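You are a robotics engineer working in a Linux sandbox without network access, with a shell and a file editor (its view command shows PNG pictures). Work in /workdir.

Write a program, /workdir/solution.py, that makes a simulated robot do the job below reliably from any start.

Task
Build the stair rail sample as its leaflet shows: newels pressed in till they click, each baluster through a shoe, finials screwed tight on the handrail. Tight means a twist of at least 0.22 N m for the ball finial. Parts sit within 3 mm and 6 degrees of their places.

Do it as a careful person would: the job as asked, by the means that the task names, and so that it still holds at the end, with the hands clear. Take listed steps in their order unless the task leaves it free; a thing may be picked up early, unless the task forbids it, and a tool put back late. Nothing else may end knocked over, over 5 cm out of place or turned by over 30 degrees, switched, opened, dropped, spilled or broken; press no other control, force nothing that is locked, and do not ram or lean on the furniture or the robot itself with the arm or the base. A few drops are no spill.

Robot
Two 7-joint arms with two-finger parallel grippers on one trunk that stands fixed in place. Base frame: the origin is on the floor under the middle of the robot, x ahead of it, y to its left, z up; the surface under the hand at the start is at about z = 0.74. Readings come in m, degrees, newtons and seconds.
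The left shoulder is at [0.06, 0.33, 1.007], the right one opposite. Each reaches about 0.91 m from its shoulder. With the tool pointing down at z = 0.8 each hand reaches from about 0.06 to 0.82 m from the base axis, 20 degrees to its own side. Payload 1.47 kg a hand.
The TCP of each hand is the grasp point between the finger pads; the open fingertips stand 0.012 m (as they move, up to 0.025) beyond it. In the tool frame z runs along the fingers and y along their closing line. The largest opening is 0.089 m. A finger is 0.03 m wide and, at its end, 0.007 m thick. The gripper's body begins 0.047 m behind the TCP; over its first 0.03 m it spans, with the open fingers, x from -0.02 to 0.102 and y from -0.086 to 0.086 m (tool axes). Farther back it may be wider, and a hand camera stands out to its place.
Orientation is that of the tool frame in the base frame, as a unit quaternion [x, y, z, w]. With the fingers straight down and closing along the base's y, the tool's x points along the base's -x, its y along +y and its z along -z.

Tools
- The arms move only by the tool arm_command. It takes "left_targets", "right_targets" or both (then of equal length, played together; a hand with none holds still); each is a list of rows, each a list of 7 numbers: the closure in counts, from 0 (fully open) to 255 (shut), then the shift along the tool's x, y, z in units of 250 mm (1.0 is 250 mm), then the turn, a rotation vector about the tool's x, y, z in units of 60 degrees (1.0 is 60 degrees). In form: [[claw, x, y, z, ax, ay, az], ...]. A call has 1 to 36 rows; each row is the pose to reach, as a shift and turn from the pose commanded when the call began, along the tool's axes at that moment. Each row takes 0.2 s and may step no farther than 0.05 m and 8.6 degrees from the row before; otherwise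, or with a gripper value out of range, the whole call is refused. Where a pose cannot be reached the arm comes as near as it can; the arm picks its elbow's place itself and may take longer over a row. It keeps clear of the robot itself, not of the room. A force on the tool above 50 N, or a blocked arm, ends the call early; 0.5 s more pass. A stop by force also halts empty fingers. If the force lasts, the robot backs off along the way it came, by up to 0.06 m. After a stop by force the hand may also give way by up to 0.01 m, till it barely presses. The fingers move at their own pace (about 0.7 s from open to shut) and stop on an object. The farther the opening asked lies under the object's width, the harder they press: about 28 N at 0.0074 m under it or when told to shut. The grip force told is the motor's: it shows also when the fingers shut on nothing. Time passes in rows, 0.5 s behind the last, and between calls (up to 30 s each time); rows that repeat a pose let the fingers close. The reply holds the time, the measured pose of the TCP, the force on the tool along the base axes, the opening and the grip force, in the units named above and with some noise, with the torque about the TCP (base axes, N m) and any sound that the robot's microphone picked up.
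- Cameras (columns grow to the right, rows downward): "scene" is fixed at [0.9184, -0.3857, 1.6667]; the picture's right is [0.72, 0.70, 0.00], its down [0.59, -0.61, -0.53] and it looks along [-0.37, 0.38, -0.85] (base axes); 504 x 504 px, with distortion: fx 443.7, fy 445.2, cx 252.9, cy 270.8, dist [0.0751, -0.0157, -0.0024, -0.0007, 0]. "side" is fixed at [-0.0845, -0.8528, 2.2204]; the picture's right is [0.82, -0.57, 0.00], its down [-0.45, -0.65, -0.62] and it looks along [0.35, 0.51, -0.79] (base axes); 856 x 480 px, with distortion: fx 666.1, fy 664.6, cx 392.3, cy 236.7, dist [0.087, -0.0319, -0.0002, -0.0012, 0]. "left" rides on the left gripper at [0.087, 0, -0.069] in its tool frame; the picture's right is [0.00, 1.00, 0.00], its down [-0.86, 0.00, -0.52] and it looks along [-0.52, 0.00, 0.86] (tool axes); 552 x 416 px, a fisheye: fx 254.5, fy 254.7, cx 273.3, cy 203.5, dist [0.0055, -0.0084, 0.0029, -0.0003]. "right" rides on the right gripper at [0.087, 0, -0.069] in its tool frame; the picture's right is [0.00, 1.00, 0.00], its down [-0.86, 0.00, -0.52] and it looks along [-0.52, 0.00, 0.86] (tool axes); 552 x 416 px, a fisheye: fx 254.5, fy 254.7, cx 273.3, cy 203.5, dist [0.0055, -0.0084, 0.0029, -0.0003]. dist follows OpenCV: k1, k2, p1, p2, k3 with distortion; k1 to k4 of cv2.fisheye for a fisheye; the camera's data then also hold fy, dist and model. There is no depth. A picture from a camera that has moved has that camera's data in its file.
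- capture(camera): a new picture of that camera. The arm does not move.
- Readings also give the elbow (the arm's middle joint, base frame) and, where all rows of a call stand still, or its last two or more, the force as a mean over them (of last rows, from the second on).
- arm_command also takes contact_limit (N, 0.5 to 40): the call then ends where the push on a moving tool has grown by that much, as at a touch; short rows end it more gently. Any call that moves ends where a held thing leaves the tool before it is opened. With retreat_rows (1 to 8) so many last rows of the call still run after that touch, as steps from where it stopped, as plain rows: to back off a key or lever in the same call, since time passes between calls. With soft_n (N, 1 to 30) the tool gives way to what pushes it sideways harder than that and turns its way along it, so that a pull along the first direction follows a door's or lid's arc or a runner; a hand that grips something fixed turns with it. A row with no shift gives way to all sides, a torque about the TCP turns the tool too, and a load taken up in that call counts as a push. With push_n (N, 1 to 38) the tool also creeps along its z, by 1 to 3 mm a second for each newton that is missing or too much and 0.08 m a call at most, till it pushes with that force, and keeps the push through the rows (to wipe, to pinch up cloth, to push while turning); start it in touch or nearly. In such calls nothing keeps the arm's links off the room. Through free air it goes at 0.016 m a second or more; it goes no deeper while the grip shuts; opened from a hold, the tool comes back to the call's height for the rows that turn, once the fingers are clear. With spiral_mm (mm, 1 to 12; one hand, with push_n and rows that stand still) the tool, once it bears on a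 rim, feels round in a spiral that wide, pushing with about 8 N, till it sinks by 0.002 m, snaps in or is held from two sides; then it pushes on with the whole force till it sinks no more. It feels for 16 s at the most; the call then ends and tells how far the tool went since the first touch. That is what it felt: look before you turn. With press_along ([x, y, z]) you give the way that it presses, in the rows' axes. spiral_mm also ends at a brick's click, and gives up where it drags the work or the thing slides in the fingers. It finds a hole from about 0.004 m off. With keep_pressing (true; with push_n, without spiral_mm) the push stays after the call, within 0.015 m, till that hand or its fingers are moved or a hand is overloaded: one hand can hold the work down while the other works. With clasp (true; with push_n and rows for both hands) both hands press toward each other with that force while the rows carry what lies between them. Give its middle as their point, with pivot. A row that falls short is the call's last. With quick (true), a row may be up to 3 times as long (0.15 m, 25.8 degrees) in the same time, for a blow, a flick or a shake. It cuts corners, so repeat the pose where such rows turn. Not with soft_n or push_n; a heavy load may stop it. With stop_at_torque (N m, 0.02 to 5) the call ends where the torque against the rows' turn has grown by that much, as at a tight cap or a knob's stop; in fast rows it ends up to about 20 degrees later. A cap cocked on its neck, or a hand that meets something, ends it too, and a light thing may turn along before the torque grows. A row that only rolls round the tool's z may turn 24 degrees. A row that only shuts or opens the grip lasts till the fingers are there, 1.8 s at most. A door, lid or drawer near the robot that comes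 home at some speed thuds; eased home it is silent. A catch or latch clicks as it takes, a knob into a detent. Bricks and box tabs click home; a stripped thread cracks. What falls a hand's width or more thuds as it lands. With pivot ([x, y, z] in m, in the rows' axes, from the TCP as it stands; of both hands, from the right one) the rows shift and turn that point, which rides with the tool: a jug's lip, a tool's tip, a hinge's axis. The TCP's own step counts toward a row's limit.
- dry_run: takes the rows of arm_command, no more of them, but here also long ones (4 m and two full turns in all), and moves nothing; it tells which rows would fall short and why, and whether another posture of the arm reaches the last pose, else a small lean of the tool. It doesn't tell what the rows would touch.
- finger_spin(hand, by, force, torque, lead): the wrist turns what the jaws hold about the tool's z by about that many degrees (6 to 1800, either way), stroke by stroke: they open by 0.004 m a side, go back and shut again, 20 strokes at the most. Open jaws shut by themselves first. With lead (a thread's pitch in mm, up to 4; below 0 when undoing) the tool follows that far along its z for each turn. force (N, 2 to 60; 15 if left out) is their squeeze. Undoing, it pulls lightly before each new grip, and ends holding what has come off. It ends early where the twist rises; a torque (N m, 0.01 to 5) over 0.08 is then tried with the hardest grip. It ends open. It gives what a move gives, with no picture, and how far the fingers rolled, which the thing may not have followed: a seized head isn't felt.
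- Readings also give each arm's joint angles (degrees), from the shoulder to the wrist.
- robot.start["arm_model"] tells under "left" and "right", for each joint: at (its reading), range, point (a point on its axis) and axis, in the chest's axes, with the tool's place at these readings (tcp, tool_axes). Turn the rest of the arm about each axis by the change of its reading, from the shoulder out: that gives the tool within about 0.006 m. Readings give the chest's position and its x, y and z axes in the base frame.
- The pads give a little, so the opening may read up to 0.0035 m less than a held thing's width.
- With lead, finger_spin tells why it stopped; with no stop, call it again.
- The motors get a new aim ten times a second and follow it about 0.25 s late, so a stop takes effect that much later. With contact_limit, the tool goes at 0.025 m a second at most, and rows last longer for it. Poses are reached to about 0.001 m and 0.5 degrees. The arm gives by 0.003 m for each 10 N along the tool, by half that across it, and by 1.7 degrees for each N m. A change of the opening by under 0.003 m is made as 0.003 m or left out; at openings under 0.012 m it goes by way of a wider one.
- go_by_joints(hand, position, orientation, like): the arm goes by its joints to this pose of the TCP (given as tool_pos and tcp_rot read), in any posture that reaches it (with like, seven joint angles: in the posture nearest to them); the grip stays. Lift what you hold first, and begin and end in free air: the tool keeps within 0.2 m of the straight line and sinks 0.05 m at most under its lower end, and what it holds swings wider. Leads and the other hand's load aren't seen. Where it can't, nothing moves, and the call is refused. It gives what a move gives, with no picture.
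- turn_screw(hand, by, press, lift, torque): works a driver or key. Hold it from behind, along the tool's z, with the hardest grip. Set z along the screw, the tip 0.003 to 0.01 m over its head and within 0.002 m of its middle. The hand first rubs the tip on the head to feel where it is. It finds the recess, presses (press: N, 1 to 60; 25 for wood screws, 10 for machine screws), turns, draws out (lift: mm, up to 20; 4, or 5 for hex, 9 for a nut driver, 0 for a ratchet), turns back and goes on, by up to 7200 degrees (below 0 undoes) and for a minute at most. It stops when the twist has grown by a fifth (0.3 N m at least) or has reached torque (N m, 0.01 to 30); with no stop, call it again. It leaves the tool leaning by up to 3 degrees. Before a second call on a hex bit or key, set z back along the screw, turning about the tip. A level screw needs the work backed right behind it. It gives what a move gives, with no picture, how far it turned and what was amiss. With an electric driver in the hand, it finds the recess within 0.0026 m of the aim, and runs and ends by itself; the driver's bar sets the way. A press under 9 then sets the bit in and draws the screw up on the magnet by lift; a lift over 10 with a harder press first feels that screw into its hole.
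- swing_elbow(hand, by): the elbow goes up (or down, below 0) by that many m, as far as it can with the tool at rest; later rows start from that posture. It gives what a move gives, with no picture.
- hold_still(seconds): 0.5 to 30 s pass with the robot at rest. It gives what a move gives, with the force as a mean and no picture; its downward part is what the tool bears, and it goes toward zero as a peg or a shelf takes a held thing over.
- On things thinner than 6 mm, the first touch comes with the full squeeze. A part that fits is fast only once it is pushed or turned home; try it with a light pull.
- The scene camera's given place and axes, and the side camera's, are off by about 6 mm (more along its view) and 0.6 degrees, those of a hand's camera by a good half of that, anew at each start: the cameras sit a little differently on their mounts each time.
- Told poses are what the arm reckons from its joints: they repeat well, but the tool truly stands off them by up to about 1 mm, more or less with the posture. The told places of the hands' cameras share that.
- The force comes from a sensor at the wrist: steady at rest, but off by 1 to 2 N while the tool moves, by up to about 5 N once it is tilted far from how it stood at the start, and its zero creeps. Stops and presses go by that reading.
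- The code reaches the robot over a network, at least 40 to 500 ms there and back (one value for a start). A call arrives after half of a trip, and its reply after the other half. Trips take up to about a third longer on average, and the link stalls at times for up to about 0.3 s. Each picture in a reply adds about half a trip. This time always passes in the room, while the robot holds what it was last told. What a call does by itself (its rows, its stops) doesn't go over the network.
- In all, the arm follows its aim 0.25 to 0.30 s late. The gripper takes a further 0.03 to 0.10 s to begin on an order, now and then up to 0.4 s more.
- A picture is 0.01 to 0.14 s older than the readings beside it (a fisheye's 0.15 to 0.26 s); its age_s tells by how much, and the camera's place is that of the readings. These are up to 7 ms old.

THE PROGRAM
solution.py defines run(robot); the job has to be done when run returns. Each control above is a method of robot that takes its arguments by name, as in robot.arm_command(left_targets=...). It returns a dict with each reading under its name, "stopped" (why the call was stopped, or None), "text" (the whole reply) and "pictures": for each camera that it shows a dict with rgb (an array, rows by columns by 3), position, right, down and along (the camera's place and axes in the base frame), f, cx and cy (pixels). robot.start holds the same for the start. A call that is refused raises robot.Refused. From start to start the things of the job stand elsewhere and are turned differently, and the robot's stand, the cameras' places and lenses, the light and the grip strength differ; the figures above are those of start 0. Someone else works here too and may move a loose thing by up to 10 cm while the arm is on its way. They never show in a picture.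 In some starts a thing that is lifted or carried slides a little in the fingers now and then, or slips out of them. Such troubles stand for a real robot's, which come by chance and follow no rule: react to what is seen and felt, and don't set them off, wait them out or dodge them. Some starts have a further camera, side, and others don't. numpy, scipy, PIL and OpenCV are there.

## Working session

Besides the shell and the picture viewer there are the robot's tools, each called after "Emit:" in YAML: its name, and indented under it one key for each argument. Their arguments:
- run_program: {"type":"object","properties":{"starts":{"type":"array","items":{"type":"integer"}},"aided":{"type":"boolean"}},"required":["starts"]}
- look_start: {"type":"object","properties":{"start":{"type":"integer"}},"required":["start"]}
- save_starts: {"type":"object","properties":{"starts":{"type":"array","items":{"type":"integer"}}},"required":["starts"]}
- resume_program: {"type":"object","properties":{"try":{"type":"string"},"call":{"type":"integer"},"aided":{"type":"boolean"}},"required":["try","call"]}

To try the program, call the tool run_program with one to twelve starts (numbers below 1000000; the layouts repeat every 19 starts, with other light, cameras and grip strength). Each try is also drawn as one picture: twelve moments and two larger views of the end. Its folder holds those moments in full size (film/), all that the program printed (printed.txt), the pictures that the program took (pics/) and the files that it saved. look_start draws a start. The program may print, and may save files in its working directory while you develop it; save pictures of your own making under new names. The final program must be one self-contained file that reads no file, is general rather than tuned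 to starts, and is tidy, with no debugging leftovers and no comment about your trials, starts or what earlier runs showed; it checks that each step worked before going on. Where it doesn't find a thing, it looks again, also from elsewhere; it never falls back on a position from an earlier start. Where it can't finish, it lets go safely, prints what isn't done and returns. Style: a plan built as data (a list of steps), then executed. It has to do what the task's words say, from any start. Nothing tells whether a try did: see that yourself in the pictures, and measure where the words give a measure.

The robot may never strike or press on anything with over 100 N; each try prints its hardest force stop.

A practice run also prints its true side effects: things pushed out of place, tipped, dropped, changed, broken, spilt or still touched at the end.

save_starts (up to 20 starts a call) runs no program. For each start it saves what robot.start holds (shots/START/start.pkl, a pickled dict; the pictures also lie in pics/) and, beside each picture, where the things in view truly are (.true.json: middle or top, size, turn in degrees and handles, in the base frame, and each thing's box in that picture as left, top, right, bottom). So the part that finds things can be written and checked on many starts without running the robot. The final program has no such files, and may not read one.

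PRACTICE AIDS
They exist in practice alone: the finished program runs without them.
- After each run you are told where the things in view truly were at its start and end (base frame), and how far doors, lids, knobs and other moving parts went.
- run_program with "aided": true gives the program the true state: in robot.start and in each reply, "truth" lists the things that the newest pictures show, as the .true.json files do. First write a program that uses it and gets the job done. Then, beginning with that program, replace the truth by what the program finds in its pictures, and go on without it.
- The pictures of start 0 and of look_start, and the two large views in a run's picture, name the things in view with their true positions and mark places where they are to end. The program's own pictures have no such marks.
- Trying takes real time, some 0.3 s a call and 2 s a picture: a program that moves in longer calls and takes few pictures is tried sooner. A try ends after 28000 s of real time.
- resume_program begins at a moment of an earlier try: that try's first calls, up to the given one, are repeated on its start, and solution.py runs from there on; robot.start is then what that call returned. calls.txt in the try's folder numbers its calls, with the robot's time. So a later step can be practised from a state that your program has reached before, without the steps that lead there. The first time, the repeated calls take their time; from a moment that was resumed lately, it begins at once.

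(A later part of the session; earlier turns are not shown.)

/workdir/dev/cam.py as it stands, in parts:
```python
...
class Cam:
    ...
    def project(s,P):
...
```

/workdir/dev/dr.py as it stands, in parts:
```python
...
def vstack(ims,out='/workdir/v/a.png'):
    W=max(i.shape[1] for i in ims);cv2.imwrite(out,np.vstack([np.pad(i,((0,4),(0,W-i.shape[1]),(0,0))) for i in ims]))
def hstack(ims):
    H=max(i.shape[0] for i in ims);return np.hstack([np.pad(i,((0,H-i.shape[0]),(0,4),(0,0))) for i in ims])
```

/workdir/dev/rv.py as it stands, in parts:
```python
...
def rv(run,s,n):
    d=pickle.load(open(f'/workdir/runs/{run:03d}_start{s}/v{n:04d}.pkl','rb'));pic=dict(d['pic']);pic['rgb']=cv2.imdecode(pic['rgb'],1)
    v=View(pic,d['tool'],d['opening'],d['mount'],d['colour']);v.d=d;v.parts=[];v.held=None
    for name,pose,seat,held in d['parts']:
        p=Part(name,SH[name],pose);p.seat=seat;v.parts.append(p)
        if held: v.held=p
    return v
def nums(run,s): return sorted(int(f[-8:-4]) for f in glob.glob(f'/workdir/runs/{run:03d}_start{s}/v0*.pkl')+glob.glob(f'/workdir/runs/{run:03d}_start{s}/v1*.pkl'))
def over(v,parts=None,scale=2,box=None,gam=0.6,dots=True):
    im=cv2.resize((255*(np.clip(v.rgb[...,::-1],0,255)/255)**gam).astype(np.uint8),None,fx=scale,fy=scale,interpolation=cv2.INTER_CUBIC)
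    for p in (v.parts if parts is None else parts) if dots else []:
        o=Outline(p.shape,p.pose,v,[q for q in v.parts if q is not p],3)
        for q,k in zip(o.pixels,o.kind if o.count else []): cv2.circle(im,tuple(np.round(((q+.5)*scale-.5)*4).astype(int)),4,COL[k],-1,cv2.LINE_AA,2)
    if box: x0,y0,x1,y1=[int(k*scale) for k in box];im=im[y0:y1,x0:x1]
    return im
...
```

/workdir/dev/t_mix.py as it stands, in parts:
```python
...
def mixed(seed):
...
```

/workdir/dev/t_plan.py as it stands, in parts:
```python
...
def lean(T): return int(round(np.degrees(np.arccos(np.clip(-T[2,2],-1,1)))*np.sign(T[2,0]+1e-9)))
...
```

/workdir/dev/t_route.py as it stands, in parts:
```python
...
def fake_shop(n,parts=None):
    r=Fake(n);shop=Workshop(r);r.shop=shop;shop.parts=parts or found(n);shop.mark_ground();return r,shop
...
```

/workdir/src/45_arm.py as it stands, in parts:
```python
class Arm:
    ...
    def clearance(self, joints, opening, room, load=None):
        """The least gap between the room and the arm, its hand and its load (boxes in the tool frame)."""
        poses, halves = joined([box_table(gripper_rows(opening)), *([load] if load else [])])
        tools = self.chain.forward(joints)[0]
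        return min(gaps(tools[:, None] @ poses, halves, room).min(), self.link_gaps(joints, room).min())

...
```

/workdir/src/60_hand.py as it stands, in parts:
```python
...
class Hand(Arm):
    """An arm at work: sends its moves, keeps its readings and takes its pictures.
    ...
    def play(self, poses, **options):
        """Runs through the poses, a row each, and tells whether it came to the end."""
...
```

```bash
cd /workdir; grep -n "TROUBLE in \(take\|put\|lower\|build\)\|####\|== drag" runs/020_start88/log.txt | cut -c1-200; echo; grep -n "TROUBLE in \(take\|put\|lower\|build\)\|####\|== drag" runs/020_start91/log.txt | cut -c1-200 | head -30
```

```text
37:[50 74s] #### direct_move shoe rail 0 shoe rail left lean 0 0 askew 0 w 46/56 cost 1.4 from [695.18 143.   740.  ] to [587.66 142.41 772.  ] 1s
67:[72 138s] #### direct_move shoe -102 shoe left lean 5 5 askew 0 w 32/42 cost 1.0 from [ 427.47 -286.96  740.  ] to [583.98 245.96 788.  ] 4s
98:[94 174s] #### direct_move shoe -34 shoe right lean 5 5 askew 0 w 32/42 cost 1.2 from [ 688.4  -281.91  740.  ] to [586.17 175.89 788.  ] 4s
111:[105 195s] TROUBLE in take the shoe slipped out of the fingers
112:[105 195s] TROUBLE in build_in the shoe slipped out of the fingers
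170:[157 267s] #### direct_move shoe -34 shoe right lean 5 5 askew 0 w 32/42 cost 1.2 from [ 686.68 -282.38  740.22] to [586.17 175.89 788.  ] 2s
183:[168 300s] TROUBLE in build_in the shoe slipped out of the fingers
238:[216 360s] #### direct_move shoe -34 shoe right lean -10 -10 askew 0 w 32/42 cost 1.5 from [ 488.6  -359.68  740.  ] to [586.17 175.89 788.  ] 2s
268:[237 411s] #### direct_move shoe 34 shoe left lean -10 -10 askew 0 w 32/42 cost 1.5 from [ 427.89 -167.24  740.  ] to [589.7  108.15 788.  ] 1s
300:[260 448s] #### direct_move shoe 102 NONE 0s
301:[260 448s] #### detour shoe 102 NONE 16s
302:[260 448s] #### direct_move shoe 102 NONE 0s
303:[260 448s] #### detour shoe 102 NONE 13s
304:[260 448s] TROUBLE in build_in the shoe cannot be brought to its place as it lay
357:[305 537s] #### direct_move shoe 102 NONE 0s
358:[305 537s] #### detour shoe 102 NONE 12s
359:[305 537s] #### direct_move shoe 102 NONE 0s
360:[305 537s] #### detour shoe 102 NONE 12s
361:[305 537s] TROUBLE in build_in the shoe cannot be brought to its place as it lay
415:[352 631s] #### direct_move shoe 102 NONE 0s
416:[352 631s] #### detour shoe 102 NONE 12s
417:[352 631s] #### direct_move shoe 102 NONE 0s
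418:[352 631s] #### detour shoe 102 NONE 11s
419:[352 631s] TROUBLE in build_in the shoe cannot be brought to its place as it lay
473:[399 724s] #### direct_move shoe 102 NONE 0s
474:[399 724s] #### detour shoe 102 NONE 11s
475:[399 724s] #### direct_move shoe 102 NONE 0s
476:[399 724s] #### detour shoe 102 NONE 11s
477:[399 724s] TROUBLE in build_in the shoe cannot be brought to its place as it lay
531:[446 816s] #### direct_move shoe 102 NONE 0s
532:[446 816s] #### detour shoe 102 NONE 11s
533:[446 816s] #### direct_move shoe 102 NONE 0s
534:[446 816s] #### detour shoe 102 NONE 11s
535:[446 816s] TROUBLE in build_in the shoe cannot be brought to its place as it lay
589:[493 908s] #### direct_move shoe 102 NONE 0s
590:[493 908s] #### detour shoe 102 NONE 12s
591:[493 908s] #### direct_move shoe 102 NONE 0s
592:[493 908s] #### detour shoe 102 NONE 12s
593:[493 908s] TROUBLE in build_in the shoe cannot be brought to its place as it lay

37:[50 84s] #### direct_move shoe rail 0 shoe rail right lean 0 0 askew 0 w 46/56 cost 1.4 from [604.46 -52.92 740.  ] to [473.63  -3.89 772.  ] 1s
68:[73 153s] #### direct_move shoe -102 shoe right lean 0 0 askew 0 w 32/42 cost 0.8 from [ 730.4  -350.02  740.  ] to [478.74  96.51 788.  ] 2s
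83:[86 178s] TROUBLE in build_in the shoe slipped out of the fingers
140:[137 258s] #### direct_move shoe -102 shoe right lean 0 0 askew 0 w 32/42 cost 1.0 from [ 519.74 -387.67  740.  ] to [478.74  96.51 788.  ] 5s
154:[149 308s] TROUBLE in build_in the shoe slipped out of the fingers
209:[197 385s] #### direct_move shoe -102 shoe right lean 0 0 askew 0 w 32/42 cost 0.8 from [ 623.43 -454.84  740.  ] to [478.74  96.51 788.  ] 4s
238:[217 448s] #### direct_move shoe -34 shoe right lean 10 10 askew 0 w 32/42 cost 1.4 from [ 625.81 -171.49  740.  ] to [474.81  29.29 788.  ] 5s
266:[236 482s] #### direct_move shoe 34 shoe right lean -10 -10 askew 0 w 32/42 cost 1.7 from [ 396.68 -406.53  740.  ] to [471.41 -39.   788.  ] 4s
280:[248 506s] TROUBLE in build_in the shoe slipped out of the fingers
335:[296 582s] #### direct_move shoe 34 shoe left lean 20 20 askew 0 w 32/42 cost 2.3 from [ 293.96 -395.87  740.  ] to [471.41 -39.   788.  ] 2s
353:[312 643s] TROUBLE in build_in the shoe slipped out of the fingers
408:[360 719s] #### direct_move shoe 34 shoe left lean 10 10 askew 0 w 32/42 cost 1.6 from [ 296.6  -368.26  740.  ] to [471.41 -39.   788.  ] 1s
442:[385 797s] #### direct_move shoe 102 NONE 0s
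443:[385 797s] #### detour shoe 102 NONE 93s
444:[385 797s] #### direct_move shoe 102 NONE 0s
445:[385 797s] #### detour shoe 102 shoe right lean -35 31 askew 0 w 32/42 cost 2.6 from [ 388.71 -355.89  762.  ] to [624.73 -56.46 758.54] 71s
473:[407 867s] #### direct_move shoe 102 NONE 1s
474:[407 867s] #### detour shoe 102 shoe right lean -29 45 askew 0 w 32/42 cost 2.8 from [624.73 -56.46 758.54] to [601.8  -50.59 750.28] 16s
498:[425 919s] #### direct_move shoe 102 shoe left lean 0 0 askew 0 w 32/42 cost 0.8 from [601.41 -54.31 740.  ] to [ 467.77 -104.55  788.  ] 1s
528:[447 956s] #### direct_move finial -170 NONE 0s
529:[447 956s] #### detour finial -170 finial left lean 2 2 askew 0 w 35/45 cost 1.6 from [576.35 192.75 756.57] to [601.96  96.82 756.57] 67s
552:[464 1016s] #### direct_move finial -170 NONE 0s
553:[464 1016s] #### detour finial -170 finial left lean -28 60 askew 0 w 35/45 cost 2.7 from [601.96  96.82 756.57] to [549.28 428.58 740.  ] 8s
577:[482 1058s] #### direct_move finial -170 finial left lean 0 0 askew 0 w 35/45 cost 1.6 from [549.28 428.58 740.  ] to [481.67 166.61 970.  ] 0s
578:[482 1058s] #### direct_move finial 170 NONE 0s
579:[482 1058s] #### detour finial 170 finial right lean -28 60 askew 0 w 35/45 cost 2.7 from [370.83 365.89 756.57] to [294.   277.47 740.  ] 18s
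606:[503 1116s] #### direct_move finial 170 finial right lean 0 0 askew 0 w 35/45 cost 1.6 from [294.   277.47 740.  ] to [ 464.09 -172.94  970.  ] 0s
607:[503 1116s] #### direct_move handrail 0 handrail left lean -5 -5 askew 0 w 52/62 cost 1.3 from [320.94 -23.87 740.  ] to [472.88  -3.16 930.  ] 1s
608:[503 1116s] #### direct_move white skirt -170 white skirt left lean -40 -40 askew 0 w 59/69 cost 3.3 from [736.11 295.77 740.  ] to [481.67 166.61 792.  ] 3s
609:[503 1116s] #### direct_move oak skirt 170 oak skirt left lean -40 -40 askew 0 w 59/69 cost 3.5 from [728.29 411.54 740.  ] to [ 464.09 -172.94  792.  ] 2s
```

```bash
cd /workdir && cat src/10_shapes.py
```

```text
# ---------------------------------------------------------------- the parts as drawings

def oblong(z, length, width=None, x=0.0, y=0.0):
    a, b = length / 2, (width or length) / 2
    return np.array([[x + a, y + b, z], [x - a, y + b, z], [x - a, y - b, z], [x + a, y - b, z]])


def circle(z, radius, x=0.0, y=0.0, corners=16):
    t = np.arange(corners) * 2 * np.pi / corners
    radius = radius * (1 + 1 / np.cos(np.pi / corners)) / 2
    return np.stack([x + radius * np.cos(t), y + radius * np.sin(t), np.full(corners, float(z))], 1)


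def squares(*sections):
    return [oblong(z, side) for z, side in sections]


def turned(*sections, x=0.0, corners=16):
    return [circle(z, radius, x, corners=corners) for z, radius in sections]


def moulding(half_length, *profile):
    """A bar along x; its profile (y, z) runs anticlockwise."""
    return [np.array([[x, y, z] for y, z in profile], float) for x in (-half_length, half_length)]


SILHOUETTE, STEP, CREASE = 0, 1, 2
WOOD, IRON, WHITE, STEEL = range(4)


class Shape:
    """A rigid thing: stacks of rings for its look, marks on its faces and boxes for its bulk.

    solids: (material, rings); marks: (outline, face normal, is the inside brighter); hollow: rings of a bore.
    """

    def __init__(self, solids, boxes, marks=(), hollow=None, spacing=3.0, turns=1):
        self.material = solids[0][0]
        self.boxes = box_table(boxes)
        self.turns = turns
        self.labels = [np.array(outline) * MM for outline, _, brighter in marks if brighter]
        self._edges, self._hulls = [], []
        for material, rings in solids:
            self._add_solid(material, np.array(rings, float), hollow)
        for outline, normal, brighter in marks:
            self._add_mark(np.array(outline, float), np.array(normal, float), brighter)
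        self._sample(spacing)
        most = max(len(hull) for hull in self._hulls)
        self.planes = np.array([np.resize(hull, (most, 4)) for hull in self._hulls]) * [1, 1, 1, MM]
        self.corners = np.concatenate([np.concatenate(rings) for _, rings in solids]) * MM
        self.middle = (self.corners.min(0) + self.corners.max(0)) / 2
        self.radius = np.linalg.norm(self.corners - self.middle, axis=1).max()

    def _add_solid(self, material, rings, hollow):
        axis = unit(rings[-1].mean(0) - rings[0].mean(0))
        normals, centres = self._faces(rings)
        for k in range(len(rings) - 1):
            sides = np.c_[normals[k], np.sum(normals[k] * centres[k], 1)]
            ends = [[*-axis, -axis @ rings[k, 0]], [*axis, axis @ rings[k + 1, 0]]]
            if hollow is None and axis @ (rings[k + 1, 0] - rings[k, 0]) > 0.01:
                self._hulls.append(np.r_[sides, ends])
        if hollow is None:
            return self._add_skin(material, rings, axis)
        bore = np.array(hollow, float)
        self._add_skin(material, np.r_[bore[:1], rings, bore[::-1]], None)
        sides = np.c_[normals.reshape(-1, 3), np.sum(normals * centres, 2).ravel()]
        for normal, centre in zip(*[faces[0] for faces in self._faces(bore)]):
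            self._hulls.append(np.r_[sides, [[*-axis, -axis @ rings[0, 0]], ends[1], [*-normal, -normal @ centre]]])

    @staticmethod
    def _faces(rings):
        beside = np.roll(rings, -1, 1)
        normals = unit(np.cross(beside[1:] - rings[:-1], rings[1:] - beside[:-1]))
        return normals, (rings[:-1] + rings[1:] + beside[:-1] + beside[1:]) / 4

    def _add_skin(self, material, rings, axis):
        """Edges with the two faces that meet there; without an axis the rings close on themselves."""
        normals, centres = self._faces(rings)
        count, corners = rings.shape[:2]
        for k, j in itertools.product(range(count), range(corners)):
            a, b = rings[k, j], rings[k, (j + 1) % corners]
            if k < count - 1:
                self._edges.append((a, rings[k + 1, j], normals[k, j - 1], normals[k, j],
                                    centres[k, j - 1], centres[k, j], material, corners < 12, 0))
            if axis is None and k == count - 1:
                continue
            below = (normals[k - 1, j], centres[k - 1, j]) if k or axis is None else (-axis, rings[0].mean(0))
            above = (normals[k, j], centres[k, j]) if k < count - 1 else (axis, rings[k].mean(0))
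            self._edges.append((a, b, below[0], above[0], below[1], above[1], material, True, 0))

    def _add_mark(self, outline, normal, brighter):
        middle = outline.mean(0)
        for a, b in zip(outline, np.roll(outline, -1, 0)):
            beyond = a + b - middle
            sides = (middle, beyond) if brighter else (beyond, middle)
            self._edges.append((a, b, normal, normal, *sides, self.material, False, 1))

    def _sample(self, spacing):
        a, b, n1, n2, c1, c2, material, crisp, mark = (np.array(column) for column in zip(*self._edges))
        length = np.linalg.norm(b - a, axis=1)
        along = unit(b - a)
        into = [unit(c - a - along * np.sum((c - a) * along, 1, keepdims=True)) for c in (c1, c2)]
        counts = np.maximum(1, np.round(length / spacing)).astype(int)
        edge = np.repeat(np.arange(len(a)), counts)
        share = np.concatenate([(np.arange(n) + 0.5) / n for n in counts])
        self.points = (a[edge] + (b - a)[edge] * share[:, None]) * MM
        self.along, self.length = along[edge], (length / counts)[edge] * MM
        self.normals, self.into = np.stack([n1, n2], 1)[edge], np.stack(into, 1)[edge]
        self.sharp = (crisp & (np.sum(n1 * n2, 1) < 0.93))[edge]
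        self.stuff, self.mark = material[edge], mark[edge] > 0

    def hides(self, eye, points, slack=0.0003):
        """Which of the points lie behind this thing as seen from the eye (all in its own frame)."""
        rays = points - eye
        reach = np.clip((rays @ (self.middle - eye)) / np.sum(rays * rays, 1), 0, 1)
        near = np.linalg.norm(eye + rays * reach[:, None] - self.middle, axis=1) < self.radius
        hidden = np.zeros(len(points), bool)
        if near.any():
            room = (self.planes[..., 3] - slack - self.planes[..., :3] @ eye)[..., None]
            rate = self.planes[..., :3] @ rays[near].T
            crossing = room / np.where(np.abs(rate) < 1e-12, 1e-12, rate)
            enter = np.where(rate < -1e-12, crossing, 0).max(1)
            leave = np.where(rate > -1e-12, crossing, 1).min(1)
            hidden[near] = (np.maximum(enter, 0) < np.minimum(leave, 1)).any(0)
        return hidden

    def contains(self, points, slack=0.0):
        return ((self.planes[..., :3] @ points.T) < self.planes[..., 3:] + slack).all(1).any(0)

    def alike(self):
        """The turns that leave the thing looking the same."""
        return [turn("z", 360 * k / self.turns) for k in range(self.turns)]


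UP, DOWNWARD = (0, 0, 1), (0, 0, -1)
BALUSTER_HOLES, NEWEL_HOLES, DOWELS, RACK_HOLES = (-102, -34, 34, 102), (-170, 170), (-68, 68), (-90, -30, 30, 90)


def newel_shape(material, body, marks=()):
    return Shape([*[(material, rings) for rings in body], (material, squares((0, 24), (22, 24))),
                  (STEEL, turned((180, 4), (233, 4), corners=12))],
                 [(-12, 12, -12, 12, 0, 22), (-21, 21, -21, 21, 22, 180), (-4, 4, -4, 4, 180, 233)],
                 marks, spacing=4, turns=4)


def flutes():
    face = [np.array([[21, y - 1.4, 62], [21, y + 1.4, 62], [21, y + 1.4, 162], [21, y - 1.4, 162]])
            for y in (-9, 0, 9)]
    return [(carry(turn("z", yaw), outline), carry(turn("z", yaw), (1, 0, 0)), False)
            for yaw in (0, 90, 180, 270) for outline in face]


def skirt_shape(material):
    walls = [(-29.5, 29.5, 21.7, 29.5, 0, 26), (-29.5, 29.5, -29.5, -21.7, 0, 26)]
    walls += [(y0, y1, x0, x1, z0, z1) for x0, x1, y0, y1, z0, z1 in walls]
    return Shape([(material, squares((0, 59), (17.5, 59), (26, 49.5)))], walls,
                 hollow=squares((0, 43.5), (26, 43.5)), turns=4)


def baluster_shape(ornament, radius):
    return Shape([(IRON, squares((0, 12.7), (182, 12.7))), (IRON, turned((182, 4), (189, 4), (193, 2), corners=12)),
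                  (IRON, turned(*ornament))],
                 [(-6.4, 6.4, -6.4, 6.4, 0, 182), (-4, 4, -4, 4, 182, 193),
                  (-radius, radius, -radius, radius, ornament[0][0], ornament[-1][0])], spacing=4, turns=4)


BASE = Shape(
    [(WOOD, moulding(210, (50, 0), (50, 32), (-58, 32), (-63, 31), (-67, 27), (-68, 22), (-66, 16), (-50, 0))),
     *[(WOOD, turned((32, 4), (47, 4), x=x, corners=12)) for x in DOWELS]],
    [(-210, 210, -68, 50, 0, 32), (-72, -64, -4, 4, 32, 47), (64, 72, -4, 4, 32, 47)],
    [*[(oblong(32, 14, x=x), UP, False) for x in BALUSTER_HOLES],
     *[(oblong(32, 25.4, x=x), UP, False) for x in NEWEL_HOLES],
     (oblong(32, 132, 17, y=-41.5), UP, True), (oblong(32, 50, 12, x=-172, y=-42), UP, True)], spacing=5)
SHOE_RAIL = Shape(
    [(WOOD, [oblong(0, 273.4, 45.5), oblong(15.6, 273.4, 45.5)])], [(-137, 137, -23, 23, 0, 16)],
    [mark for z, normal in ((16, UP), (0, DOWNWARD)) for mark in
     [*[(oblong(z, 14, x=x), normal, False) for x in BALUSTER_HOLES],
      *[(circle(z, 4.5, x, corners=8), normal, False) for x in DOWELS]]], spacing=4, turns=2)
HALF_RAIL = [(23, 0), (25.8, 19),
             *[(17.3 + 8.5 * np.cos(t), 31.5 + 8.5 * np.sin(t)) for t in np.radians(range(0, 91, 18))]]
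HANDRAIL = Shape(
    [(WOOD, moulding(200, *HALF_RAIL, *[(-y, z) for y, z in HALF_RAIL[::-1]]))],
    [(-200, 200, -26, 26, 0, 40)],
    [*[(circle(40, 5, x, corners=8), UP, False) for x in NEWEL_HOLES],
     *[(circle(0, 8, x), DOWNWARD, False) for x in NEWEL_HOLES + BALUSTER_HOLES]], spacing=5, turns=2)
SHOE = Shape([(IRON, squares((0, 32), (9.5, 32), (22, 21)))], [(-16, 16, -16, 16, 0, 22)], spacing=2, turns=4)
TWISTED = baluster_shape(((80, 6), (86, 7.6), (146, 7.6), (152, 6)), 8)
KNUCKLE = baluster_shape(((96, 6.5), (101, 9), (107, 8.5), (115, 13), (121, 13), (129, 8.5), (135, 9), (140, 6.5)), 13)
WHITE_NEWEL = newel_shape(WHITE, [squares((22, 42), (178, 42), (180, 39))], flutes())
OAK_NEWEL = newel_shape(WOOD, [
    squares((22, 42), (62, 42), (71, 30)), squares((140, 30), (148, 42), (178, 42), (180, 39)),
    turned((71, 14), (75, 17.5), (81, 14), (93, 18.7), (128, 13.5), (135, 17.5), (140, 14))])
WHITE_SKIRT, OAK_SKIRT = skirt_shape(WHITE), skirt_shape(WOOD)
FINIAL = Shape(
    [(WOOD, turned((0, 15.5), (15.2, 15.5), (17, 10),
                   *[(34.4 + 17.6 * np.sin(t), 17.6 * np.cos(t)) for t in np.radians(range(-54, 90, 17))]))],
    [(-14, 14, -14, 14, 0, 18), (-15.5, 15.5, -15.5, 15.5, 18, 52)],
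    [(circle(0, 4.5, corners=8), DOWNWARD, False)], spacing=2.5, turns=24)
BALL = np.array([0, 0, 34.4]) * MM
RACK = Shape([(WOOD, [oblong(0, 240, 70), oblong(38, 240, 70)])], [(-120, 120, -35, 35, 0, 38)], spacing=5, turns=2)
STAND = Shape([(WOOD, [oblong(0, 170, 70), oblong(30, 170, 70)])], [(-85, 85, -35, 35, 0, 30)],
              [(oblong(30, 26, x=x), UP, False) for x in (-45, 45)], spacing=5, turns=2)
LEAFLET = Shape(
    [(WHITE, moulding(210, (0, 0), (1, 0), (154, 265.5), (153, 266)))],
    [(-210, 210, 19 * k, 200, 0, 33.3 * (k + 1)) for k in range(8)],
    [([(x, 0.5 * up, 0.866 * up) for x, up in ((9, 21), (193, 21), (193, 73), (9, 73))], (0, -0.866, 0.5), False)],
    spacing=10)
LEAFLET_PICTURE = Shape([(WOOD, [oblong(z, 195, 60, x=101, y=23) for z in (0, 42)])], [(9, 193, 0, 46, 0, 42)])


def finger_tip(opening):
    """How far the fingertips stand beyond the TCP; the fingers swing on links of 55 mm."""
    return (np.sqrt(55 ** 2 - (opening / MM / 2 - 9) ** 2) - 30) * MM


def gripper_rows(opening):
    """The hand as boxes in the tool frame (millimetres); the first four are the fingers."""
    y, tip = opening / MM / 2, finger_tip(opening) / MM
    side = [(-16, 16, y, y + 8, tip - 12, tip), (-16, 16, y, y + 14, tip - 62, tip - 12),
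            (-12, 12, y, y + 24, tip - 75, tip - 50), (-9, 9, 30, y * 0.8 + 54, tip - 105, tip - 62)]
    rows = [row for x0, x1, y0, y1, z0, z1 in side for row in ((x0, x1, y0, y1, z0, z1), (x0, x1, -y1, -y0, z0, z1))]
    return rows + [(-22, 30, -53, 53, -80, -45), (-38, 38, -55, 55, -170, -80), (-58, -30, -20, 20, -122, -82),
                   (72, 113, -16, 16, -100, -65), (35, 90, -12, 12, -130, -85)]
```

```bash
cd /workdir && export OMP_NUM_THREADS=1 OPENBLAS_NUM_THREADS=1 && for f in runs/01[2-5]_start*/printed.txt runs/01[89]_start*/printed.txt runs/020_start*/printed.txt; do x=$(grep -o "the [a-z ]* \(slipped\|slid\)" $f | sed 's/the //; s/ slipped//' | tr '\n' ','); [ -n "$x" ] && echo "$(dirname $f | cut -c6-) $x"; done; cat dev/x2.py dev/t_flip.py; cat src/35_find.py
```

```text
013_start22 shoe,
013_start24 handrail,
015_start49 shoe,
018_start65 finial,
018_start66 twisted baluster,
018_start70 shoe,finial,
018_start71 knuckle baluster,
019_start77 oak skirt,
019_start79 shoe rail,white newel,oak skirt,
019_start80 handrail,
020_start88 shoe,shoe,
020_start90 white newel,
020_start91 shoe,shoe,shoe,shoe,
import sys;sys.path.insert(0,'/workdir/dev')
from t_route import *
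def top(shop,extra=(),name='v/a.png'):
    im=np.full((900,1300,3),255,np.uint8);P=lambda p:np.stack([650-p[...,1]*900,950-p[...,0]*900],-1).astype(np.int32)
    for p in shop.parts:
        for T,h in zip(*placed(p.pose,p.shape.boxes)):
            c=carry(T,np.array(list(itertools.product((-1,1),repeat=3)))*h);cv2.polylines(im,[cv2.convexHull(P(c))],True,(0,0,0),1)
        cv2.putText(im,p.name,tuple(P(p.middle).tolist()),0,.4,(0,0,255),1)
    for h in shop.hands: cv2.circle(im,tuple(P(h.chain.shoulder).tolist()),8,(255,0,0),-1)
    if shop.ground is not None: cv2.polylines(im,[P(shop.ground[:,0])],True,(0,200,0),1)
    return im
if __name__=='__main__':
  ims=[]
  for n,x in ((0,.82),(8,.85)):
    r,shop=fake_shop(n);shop.mark_ground();ims.append(top(shop)[:,500:])
    for p in shop.named('shoe'):
        if p.pose[0,3]<x: continue
        here=Site(p.shape,p.pose,shop.without(p));h=shop.hands[1];R=here.reach(h)
        for key in R:
            tools=here.tools(key);op=0.042
            j,a=h.chain.solve(tools,np.tile(R[key][0],(len(tools),1)),limits=Chain.EASY)
            f,b=hand_gaps(tools,op,here.close);lg=h.link_gaps(j,here.around)
            ok=f>0.0014
            if ok.any(): print(n,key,lean(tools[0]),np.degrees(j[0]).round(),'body',b[ok].max().round(4),'link',lg[ok].max().round(4))
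  cv2.imwrite('v/a.png',np.hstack(ims))
import sys;sys.path.insert(0,'/workdir/dev')
from t_fallen import *
for a in sys.argv[1:]:
    s,roll=map(int,a.split(':'));P=found(s);h=[p for p in P if p.name=='handrail'][0]
    q=Part('handrail',HANDRAIL,Rest(HANDRAIL,[1],roll,about='x').at(*h.middle[:2],np.degrees(np.arctan2(h.pose[1,0],h.pose[0,0]))))
    r,shop,place=staged(s,q);OUT.clear();t=time.time()
    try: shop.build_in(place);res='ok'
    except Trouble as e: res=f'FAIL {e}'
    print(a,res,*OUT,f'{time.time()-t:.0f}s',flush=True)

# ---------------------------------------------------------------- finding things

class Rest:
    """One way in which a thing may lie on the table, and the heights (mm) at which it is told best.

    Only in a steady way is a thing ever put down. A way without heights serves only to right a thing that is upset.
    """

    def __init__(self, shape, heights, tipped=0.0, steady=True, about="y"):
        pose = turn(about, tipped) @ shift(*-shape.middle)
        self.pose = shift(z=TABLE - carry(pose, shape.corners)[:, 2].min()) @ pose
        self.shape, self.heights, self.steady = shape, heights, steady
        self.turns = shape.turns if tipped % 180 == 0 else 1
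        self.reach = np.linalg.norm(carry(self.pose, shape.corners)[:, :2], axis=1).max()

    def at(self, x, y, yaw):
        return shift(x, y) @ turn("z", yaw) @ self.pose

    def stencil(self, height, step):
        """A picture of its section, above 0 within and below 0 in a band around it."""
        half = int(self.reach / step) + 6
        spots = table_grid(step / 3, TABLE + (height - 1) * MM, np.array([[-half - 1 / 3, half + 0.5]] * 2) * step)
        section = self.shape.contains(carry(inverse(self.pose), spots.reshape(-1, 3))).reshape(spots.shape[:2])
        section = section.astype(np.uint8)
        for label in self.shape.labels:
            corners = (carry(self.pose, label) - spots[0, 0])[:, 1::-1] * 3 / step
            cv2.fillConvexPoly(section, corners.round().astype(np.int32), 0)
        band = cv2.dilate(section, cv2.getStructuringElement(cv2.MORPH_ELLIPSE, (19, 19))) - section
        both = section / max(section.sum(), 1) - band / max(band.sum(), 1)
        return 9 * cv2.resize(both.astype(np.float32), (2 * half + 1,) * 2, interpolation=cv2.INTER_AREA)


# For each shape: the ways in which it is laid out, then the ways in which it may come down after a fall.
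RESTS = {
    BASE: ([Rest(BASE, [32])], []),
    HANDRAIL: ([Rest(HANDRAIL, [32])], [Rest(HANDRAIL, [44], 90, steady=False, about="x"), Rest(HANDRAIL, [], 90)]),
    SHOE_RAIL: ([Rest(SHOE_RAIL, [16])], [Rest(SHOE_RAIL, [44], 90, steady=False, about="x")]),
    STAND: ([Rest(STAND, [26])], []),
    RACK: ([Rest(RACK, [32])], []),
    LEAFLET: ([Rest(LEAFLET_PICTURE, [42])], []),
    SHOE: ([Rest(SHOE, [8, 16])], [Rest(SHOE, [16], 180), Rest(SHOE, [16], 90, steady=False),
                                   Rest(SHOE, [16], 114), Rest(SHOE, [], 40)]),
    FINIAL: ([Rest(FINIAL, [16], 88)], [Rest(FINIAL, [8, 32])]),
    WHITE_NEWEL: ([Rest(WHITE_NEWEL, [42], 90), Rest(WHITE_NEWEL, [180], steady=False)], []),
    OAK_NEWEL: ([Rest(OAK_NEWEL, [26], 90), Rest(OAK_NEWEL, [42, 100, 180], steady=False)], []),
    TWISTED: ([], [Rest(TWISTED, [8], 89.5), Rest(TWISTED, [62, 116, 170], steady=False)]),
    KNUCKLE: ([], [Rest(KNUCKLE, [8], 86.5), Rest(KNUCKLE, [62, 116, 170], steady=False)]),
    **{skirt: ([Rest(skirt, [26])], [Rest(skirt, [26], 180), Rest(skirt, [32], 100)])
       for skirt in (WHITE_SKIRT, OAK_SKIRT)},
}


def righted(shape, pose):
    """The pose of a thing that is let go, with its y level: if it leans on the edge of its foot, it falls back."""
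    pose = min(pose @ np.array(shape.alike()), key=lambda alike: round(abs(alike[2, 1]), 1))
    if not 0.7 < pose[2, 2] < 0.99:
        return pose
    corners, swing = carry(pose, shape.corners), unit(np.cross(pose[:3, 2], UP)) * np.arccos(pose[2, 2])
    return nudged(pose, np.r_[0, 0, 0, swing], corners[corners[:, 2].argmin()])


def clearest(views, point, count):
    """The views that show a point best."""
    def merit(view):
        shown = view.shows(view.project(point)[None, None])[0, 0]
        return (0.2 + shown) * (unit(point - view.eye) @ view.pose[:3, 2]) / np.linalg.norm(point - view.eye)
    return sorted(views, key=merit, reverse=True)[:count]


class Search:
    """Looks for things in a set of views: stencils on level slices of the room suggest, edges decide."""
    STEP = 0.002
    SLOPES = np.array(list(itertools.product(np.linspace(-0.6, 0.6, 61), repeat=2)))

    def __init__(self, views, area=AREA):
        self.views, self.area, self.slices = views, area, {}

    def slice(self, height):
        if height not in self.slices:
            grid = table_grid(self.STEP, TABLE + height * MM, self.area)
            total, weights = 0, 0.02
            for view in self.views:
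                pixels = view.project(grid)
                weight = np.clip(-unit(grid - view.eye)[..., 2:] - 0.4, 0, 1) ** 2
                weight *= view.shows(pixels)[..., None]
                total, weights = total + stuff_of(view.read(view.tones, pixels)) * weight, weights + weight
            self.slices[height] = (total / weights).astype(np.float32)
        return self.slices[height]

    def suggestions(self, rest, count, known, lift):
        """Poses on the table at which the thing's sections, lifted by so many millimetres, match the slices best.

        They keep away from the known things; with a lift, only from those of the same stuff.
        """
        coarse = 2 if rest.reach > 0.13 else 1
        step = self.STEP * coarse
        maps = [cv2.blur(self.slice(height + lift)[..., rest.shape.material], (2 * coarse - 1,) * 2)[::coarse, ::coarse]
                for height in rest.heights]
        stencils = [rest.stencil(height, step) for height in rest.heights]
        period, size = 360 / rest.turns, stencils[0].shape
        yaws = np.linspace(0, period, int(np.ceil(period / min(15, np.degrees(2 * step / rest.reach)))), False)
        best, best_yaw = np.full(maps[0].shape, -1.0), np.zeros(maps[0].shape)
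        for yaw in yaws:
            spin = cv2.getRotationMatrix2D((size[0] // 2, size[0] // 2), yaw, 1)
            score = sum(cv2.filter2D(image, -1, cv2.warpAffine(stencil, spin, size), borderType=cv2.BORDER_REPLICATE)
                        for image, stencil in zip(maps, stencils)) / len(maps)
            best_yaw[score > best], best = yaw, np.maximum(best, score)
        heart = (np.argwhere(stencils[0] > 0).mean(0) - size[0] // 2) * step
        reversed_ = shift(*2 * heart) @ turn("z", 180)
        best[best < cv2.dilate(best, np.ones((7, 7)))] = -1
        for other in (other for other in known if not lift or other.shape.material == rest.shape.material):
            corners = (carry(other.pose, other.shape.corners)[:, :2] - self.area[:, 0]) / step
            cv2.fillConvexPoly(best, cv2.convexHull(corners[:, ::-1].round().astype(np.int32)), -1.0)
        for _ in range(count):
            u, v = np.unravel_index(best.argmax(), best.shape)
            if best[u, v] < 0.08:
                return
            x, y = self.area[:, 0] + np.array([u, v]) * step
            yield rest.at(x, y, best_yaw[u, v])
            if rest.turns == 1:
                yield shift(x, y) @ turn("z", best_yaw[u, v]) @ reversed_ @ rest.pose
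            cv2.circle(best, (int(v), int(u)), int(max(0.02, rest.reach / 3) / step), -1.0, -1)

    def bedded(self, shape, pose, known):
        """The pose in which a thing comes to rest, tilting as it must, when it is lowered onto the known things."""
        points, middle = carry(pose, shape.points[::len(shape.points) // 400 + 1]), carry(pose, shape.middle)
        room = joined(placed(part.pose, part.shape.boxes) for part in known)
        tops = room[0][:, 2, 3] + np.sum(np.abs(room[0][:, 2, :3]) * room[1], 1)
        under = np.any([point_gaps(points * (1, 1, 0) + (0, 0, TABLE + z), room) == 0 for z in (0.008, 0.024, 0.04)], 0)
        ground = np.where(under & (tops < TABLE + 0.075), tops, TABLE).max(1)
        lifts = (ground - points[:, 2] - self.SLOPES @ (points - middle)[:, :2].T).max(1)
        best = np.argmin(lifts + 0.006 * np.linalg.norm(self.SLOPES, axis=1))
        return nudged(pose, np.r_[0, 0, lifts[best], np.arctan(self.SLOPES[best, ::-1]) * (1, -1), 0], middle)

    def guesses(self, rest, count, known, fallen):
        """Rough poses of a thing at rest, and whether it leans: on the table and, if fallen, on other things."""
        for lift in () if not rest.heights else (0, 18, 36) if fallen else (0,):
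            poses = self.suggestions(rest, 5 * count, known, lift)
            beds = ((pose, self.bedded(rest.shape, pose, known) if lift else pose) for pose in poses)
            free = ((bed, angle_between(pose, bed) > 1) for pose, bed in beds
                    if (distance(pose, bed) > 0.003 or not lift) and not overlaps(rest.shape, bed, known))
            yield from itertools.islice(free, count * (2 if rest.turns == 1 else 1))

    def in_rack(self, name, shape, known, fallen):
        """(support, part) of a baluster standing, or else leaning, in each hole of the rack that is not taken."""
        holes = [part.pose @ shift(x * MM, 0, 6 * MM) for part in known if part.shape is RACK for x in RACK_HOLES]
        for hole, leaning in itertools.product(holes, {False, fallen}):
            if all(distance(hole, part.pose) > 0.01 for part in known):
                views = clearest(self.views, carry(hole, shape.middle), 8)
                free = freedom((1.5, 1.5, 0), (2.5 * leaning, 2.5 * leaning, 0.5))
                pose = fit(shape, hole, views, free, known, hole[:3, 3])
                likely = 1.1 if leaning else 1.25
                yield support(shape, pose, views, known)[0] * likely, Part(name, shape, pose, leaning)

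    def candidates(self, name, shape, known, fallen=False, count=6):
        """(support, part) for places where the thing may be, clear of the known things, the best first."""
        found = list(self.in_rack(name, shape, known, fallen)) if shape in (TWISTED, KNUCKLE) else []
        for rest in RESTS[shape][0] + (RESTS[shape][1] if fallen else []):
            for pose, leaning in self.guesses(rest, count, known, fallen and shape in HANDLING):
                views = clearest(self.views, carry(pose, shape.middle), 6)
                doubt = 8 if shape is LEAFLET else 5
                pose = fit(shape, pose, views, on_table(doubt, np.degrees(doubt * MM / rest.reach), 0, leaning), known)
                if shape is FINIAL and rest.turns == 1:
                    pose = fit(shape, swung_round(pose, views, known), views, on_table(2, 10), known)
                share, edges = support(shape, pose, views, known)
                likely = (1 if rest in RESTS[shape][0] else 0.9) * (0.9 if leaning else 1)
                if not overlaps(shape, pose, known):
                    found.append((share * min(1, edges / 40) * likely, Part(name, shape, pose, leaning)))
        return sorted(found, key=lambda item: -item[0])


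def swung_round(pose, views, known):
    """A lying finial turned about its ball to where the views show its collar."""
    ball = carry(pose, BALL)
    return max((nudged(pose, np.radians([0, 0, 0, 0, 0, yaw]), ball) for yaw in range(0, 360, 20)),
               key=lambda tried: support(FINIAL, tried, views, known)[0])


def right_side_up(pose, views):
    """A handrail's pose, turned over if the views show its other face on top; only its underside has six holes."""
    is_upright = pose[2, 2] > 0
    spots = np.array([[(x + beside, 0, 40 * is_upright) for beside in (0, 17)] for x in BALUSTER_HOLES]) * MM
    has_holes = np.median([np.diff(view.read(view.tones, view.project(carry(pose, spots)))[..., 0])
                           for view in clearest(views, pose[:3, 3], 6)]) > 0.2
    return pose @ shift(z=0.04) @ turn("x", 180) if abs(pose[2, 2]) > 0.7 and has_holes == is_upright else pose


# What lies on the table, the most telling first: (name, shape, how many).
KIT = [("base", BASE, 1), ("leaflet", LEAFLET, 1), ("handrail", HANDRAIL, 1), ("shoe rail", SHOE_RAIL, 1),
       ("newel stand", STAND, 1), ("oak newel", OAK_NEWEL, 1), ("rack", RACK, 1),
       ("white newel", WHITE_NEWEL, 1), ("oak skirt", OAK_SKIRT, 1), ("white skirt", WHITE_SKIRT, 1),
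       ("finial", FINIAL, 2), ("shoe", SHOE, 4), ("twisted baluster", TWISTED, 2), ("knuckle baluster", KNUCKLE, 2)]
KIT_SIZE = sum(count for _, _, count in KIT)
CONVINCING = 0.38


def find_kit(views, known, fallen=False, doubtful=()):
    """Adds to the known things whatever the views show of the rest.

    Look-alikes compete for the same spots, and new finds with the doubtful old ones, given as (support, part).
    """
    search = Search(views)
    for _, alike in itertools.groupby(KIT, key=lambda entry: entry[0].split()[-1]):
        missing, options, found = {}, [], []
        for name, shape, count in alike:
            missing[shape] = count - sum(part.shape is shape for part in known)
            options += [option for option in doubtful if option[1].shape is shape]
            options += search.candidates(name, shape, known, fallen, missing[shape] + 6) if missing[shape] else []
        for share, part in sorted(options, key=lambda option: -option[0]):
            if missing[part.shape] and share > CONVINCING and not overlaps(part.shape, part.pose, found):
                found.append(part)
                missing[part.shape] -= 1
        known += found


def overlaps(shape, pose, others, depth=0.01):
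    if not others:
        return False
    return gaps(*placed(pose, shape.boxes), joined(placed(o.pose, o.shape.boxes) for o in others)).min() < -depth
```

```bash
cd /workdir && export OMP_NUM_THREADS=1 OPENBLAS_NUM_THREADS=1 && cat > /tmp/t8.py <<'E'
import sys;sys.path.insert(0,'/workdir/dev')
from x2 import *
from rv import rv,over,nums
N=nums(20,88);v=rv(20,88,N[-1]);parts=v.parts
sh=[p for p in parts if p.name=='shoe' and p.seat is None][0]
np.set_printoptions(suppress=True,precision=3);print(sh.pose,sh.middle)
ims=[]
for n in N[-17:]:
    w=rv(20,88,n);w.parts=parts;c=w.project(sh.middle)
    if 50<c[0]<500 and 40<c[1]<370 and np.linalg.norm(w.tool[:3,3]-sh.middle)<0.42:
        ims.append(cv2.resize(over(w,[sh],4,(c[0]-50,c[1]-40,c[0]+50,c[1]+40)),(400,320)))
while len(ims)<6: ims.append(np.zeros((320,400,3),np.uint8))
cv2.imwrite('v/a.png',np.vstack([np.hstack(ims[:3]),np.hstack(ims[3:6])]))
E
python3 /tmp/t8.py
```

```text
[[-0.406 -0.061  0.912  0.68 ]
 [-0.025  0.998  0.056 -0.222]
 [-0.914  0.    -0.407  0.759]
 [ 0.     0.     0.     1.   ]] [ 0.69  -0.222  0.754]
```

View /workdir/v/a.png

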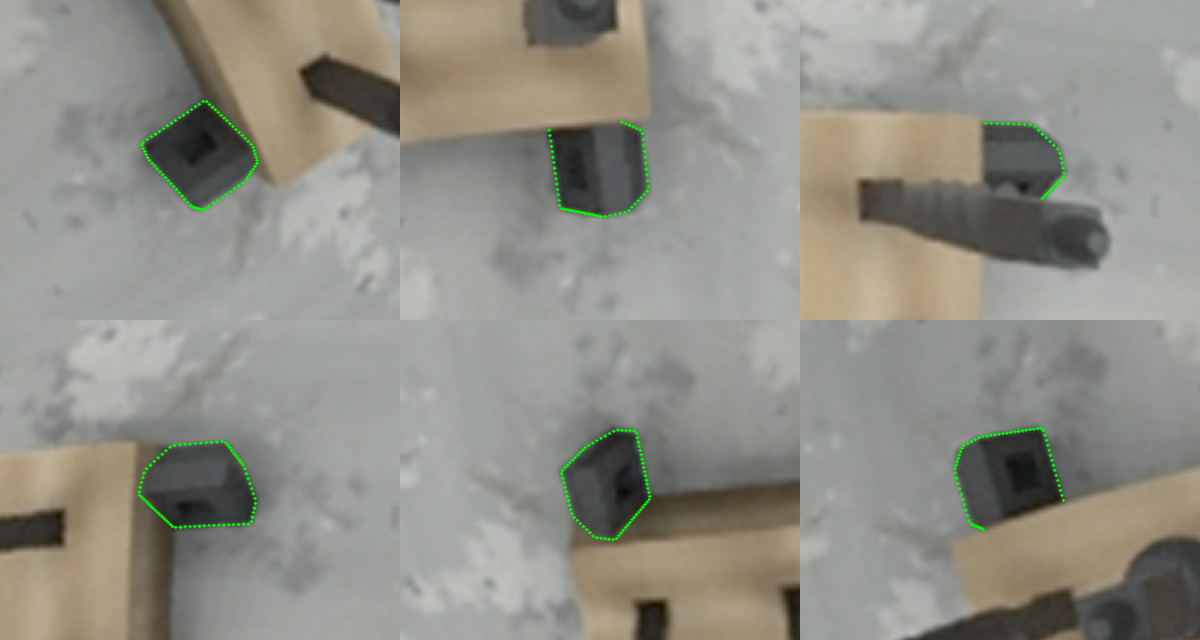

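```bash
cd /workdir && export OMP_NUM_THREADS=1 OPENBLAS_NUM_THREADS=1 && cat dev/t_fallen.py; grep -n "AREA" src/*.py | head -3; cat > /tmp/t9.py <<'E'
import sys;sys.path.insert(0,'/workdir/dev')
from t_mix import *
import traceback
np.set_printoptions(suppress=True,precision=3,linewidth=200)
_tv=Hand.travel
def tv(s,stop,room):
    try: _tv(s,stop,room)
    except Trouble:
        print('NOWAY',[f.name for f in traceback.extract_stack()][-5:],s.name,'held',s.held and s.held.name,'from',s.tool[:3,3],lean(s.tool),np.degrees(s.joints).round(),s.clearance(s.joints[None],s.opening,room,s.load),'to',stop.tool[:3,3],lean(stop.tool),np.degrees(stop.joints).round(),s.clearance(stop.joints[None],s.opening,room,s.load),'op',s.opening)
        pickle.dump((s.name,s.joints,stop,room,s.opening,s.load),open(f'/tmp/noway{sys.argv[1]}.pkl','wb'));sys.exit()
Hand.travel=tv
a,parts=mixed(int(sys.argv[1]));play(*fake_shop(a,parts),'x')
E
python3 /tmp/t9.py 7 & python3 /tmp/t9.py 33; wait
```

```text
# offline: can each fallen part of run 014 be brought to its (last) place?
import sys;sys.path.insert(0,'/workdir/dev')
from x2 import *
def cases(s):
    P0=found(s);seen=[]
    for k in (0,1):
        if not os.path.exists(f'/workdir/sv/drop{s}_{k}.pkl'): continue
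        for n,p,l in pickle.load(open(f'/workdir/sv/drop{s}_{k}.pkl','rb')):
            q=Part(n,SH[n],p,l)
            if q.shape in HANDLING and all(np.linalg.norm(q.middle-o.middle)>0.006 for o in P0+seen if o.name==n): seen.append(q);yield q
def staged(s,q,which=-1):
    P=found(s);r,shop=fake_shop(s,P);places=[pl for pl in PLACES if pl.name==q.name];place=places[which]
    P.remove(min(shop.named(q.name),key=lambda o:np.linalg.norm(o.middle-q.middle)))
    for pl in PLACES[:PLACES.index(place)]:
        o=shop.loose_for(pl,P)[0];o.place=pl;o.pose=shop.seat_of(pl);o.seat=inverse(shop.base.pose)@o.pose
    P[:]=[o for o in P if o.seat is not None or not overlaps(o.shape,o.pose,[q],0.003) or o.shape not in HANDLING]
    q.place=place;P.append(q);return r,shop,place
def attempt(s,q,which=-1):
    tag=f"{s} {q.name} t{np.degrees(np.arccos(np.clip(q.pose[2,2],-1,1))):.0f} {(q.middle*1000).round().astype(int)-(0,0,740)}"
    r,shop,place=staged(s,q,which);OUT.clear();t=time.time();slacks=[]
    try: shop.build_in(place);res='ok'
    except Trouble as e: res=f'FAIL {e}'
    print(tag,res,*OUT,'slack' if shop.slack else '',f'{time.time()-t:.0f}s',flush=True)
if __name__=='__main__':
    for s in map(int,sys.argv[1:]):
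        for q in cases(s): attempt(s,q)
src/20_view.py:86:AREA = np.array([[0.2, 1.0], [-0.7, 0.72]])
src/20_view.py:89:def table_grid(step, z=TABLE, area=AREA):
src/35_find.py:31:        return 9 * cv2.resize(both.astype(np.float32), (2 * half + 1,) * 2, interpolation=cv2.INTER_AREA)
NOWAY ['build_in', 'take', 'take', 'travel', 'tv'] left held None from [0.3 0.5 1.1] 0 [-35. -35.  -0. 126.   0.  89. -35.] 0.04 to [ 0.412 -0.336  0.85 ] 10 [ 61.  66.   0.  36.   5.  69. -30.] 0.00966231879720095 op 0.04183529411764706
NOWAY ['build_in', 'lay_ready', 'put_down', 'travel', 'tv'] right held shoe from [ 0.736 -0.328  0.793] -10 [-2. 60. -0. 53.  9. 73. 51.] 0.00805827530122733 to [ 0.686 -0.095  0.793] -10 [ 17.  47.   1.  79.  10.  50. 113.] 0.024997143819994405 op 0.031
```

```bash
cd /workdir && export OMP_NUM_THREADS=1 OPENBLAS_NUM_THREADS=1 && grep -n "def drag" -A24 src/70_work.py && grep -h "press_along" -r dev/*.py bak/*/*.py | head -5; grep -h -A4 "== drag" runs/01[4-7]_start*/log.txt | grep "push_n" | cut -c1-200 | head
```

```text
271:    def drag(self, part):
272-        """Draws a low part a little way into the open, the fingertips on its top, in its bore or astride its ball."""
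273-        top, step = carry(part.pose, part.shape.corners)[:, 2].max(), shift(*self.roomiest_step(part))
274-        room, down = room_of(self.without(part)), shift(z=-0.028)
275-        spot, opening = (carry(part.pose, BALL), 0.014) if part.shape is FINIAL else (part.middle, 0)
276-        tools = [tool_pose((*spot[:2], top + finger_tip(opening) + 0.02), yaw) for yaw in range(0, 360, 15)]
277-        tools = [tool for tool in tools if (not opening or abs(tool[:3, 1] @ unit(step[:3, 3])) > 0.85)
278-                 and np.min(hand_gaps(down @ np.array([tool, step @ tool]), opening, room)) > 0.002]
279-        for hand in sorted(self.hands, key=lambda hand: -hand.side * spot[1]) if tools and top < TABLE + 0.07 else []:
280-            self.park(self.other(hand))
281-            hand.open_to(opening)
282-            stop = self.stop_at(hand, tools)
283-            if stop:
284-                self.travel(hand, stop)
285-                hand.way_out = [step @ stop.tool]
286-                is_on_top = not hand.move(down @ hand.aim, 0.003, contact_limit=4)
287-                hand.move(step @ hand.aim, 0.003, **{"push_n" if is_on_top else "contact_limit": 18})
288-                hand.aim = hand.tool
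289-                hand.back_out()
290-                return
291-
292-    def centre(self, hand, rest):
293-        """Gives way to the stud's sideways push on the held finial, which would flick it off as the fingers open."""
294-        for _ in range(4):
295-            hand.move(shift(*(hand.force - rest)[:2] / 3000, 0.001) @ hand.aim)
            opt={k:v for k,v in kw.items() if k not in('hand','left_targets','right_targets','position','orientation','like','press_along')}
        return self.play([self.tool] * rows, push_n=newtons, press_along=(-self.tool[2, :3]).tolist(), **options)
```

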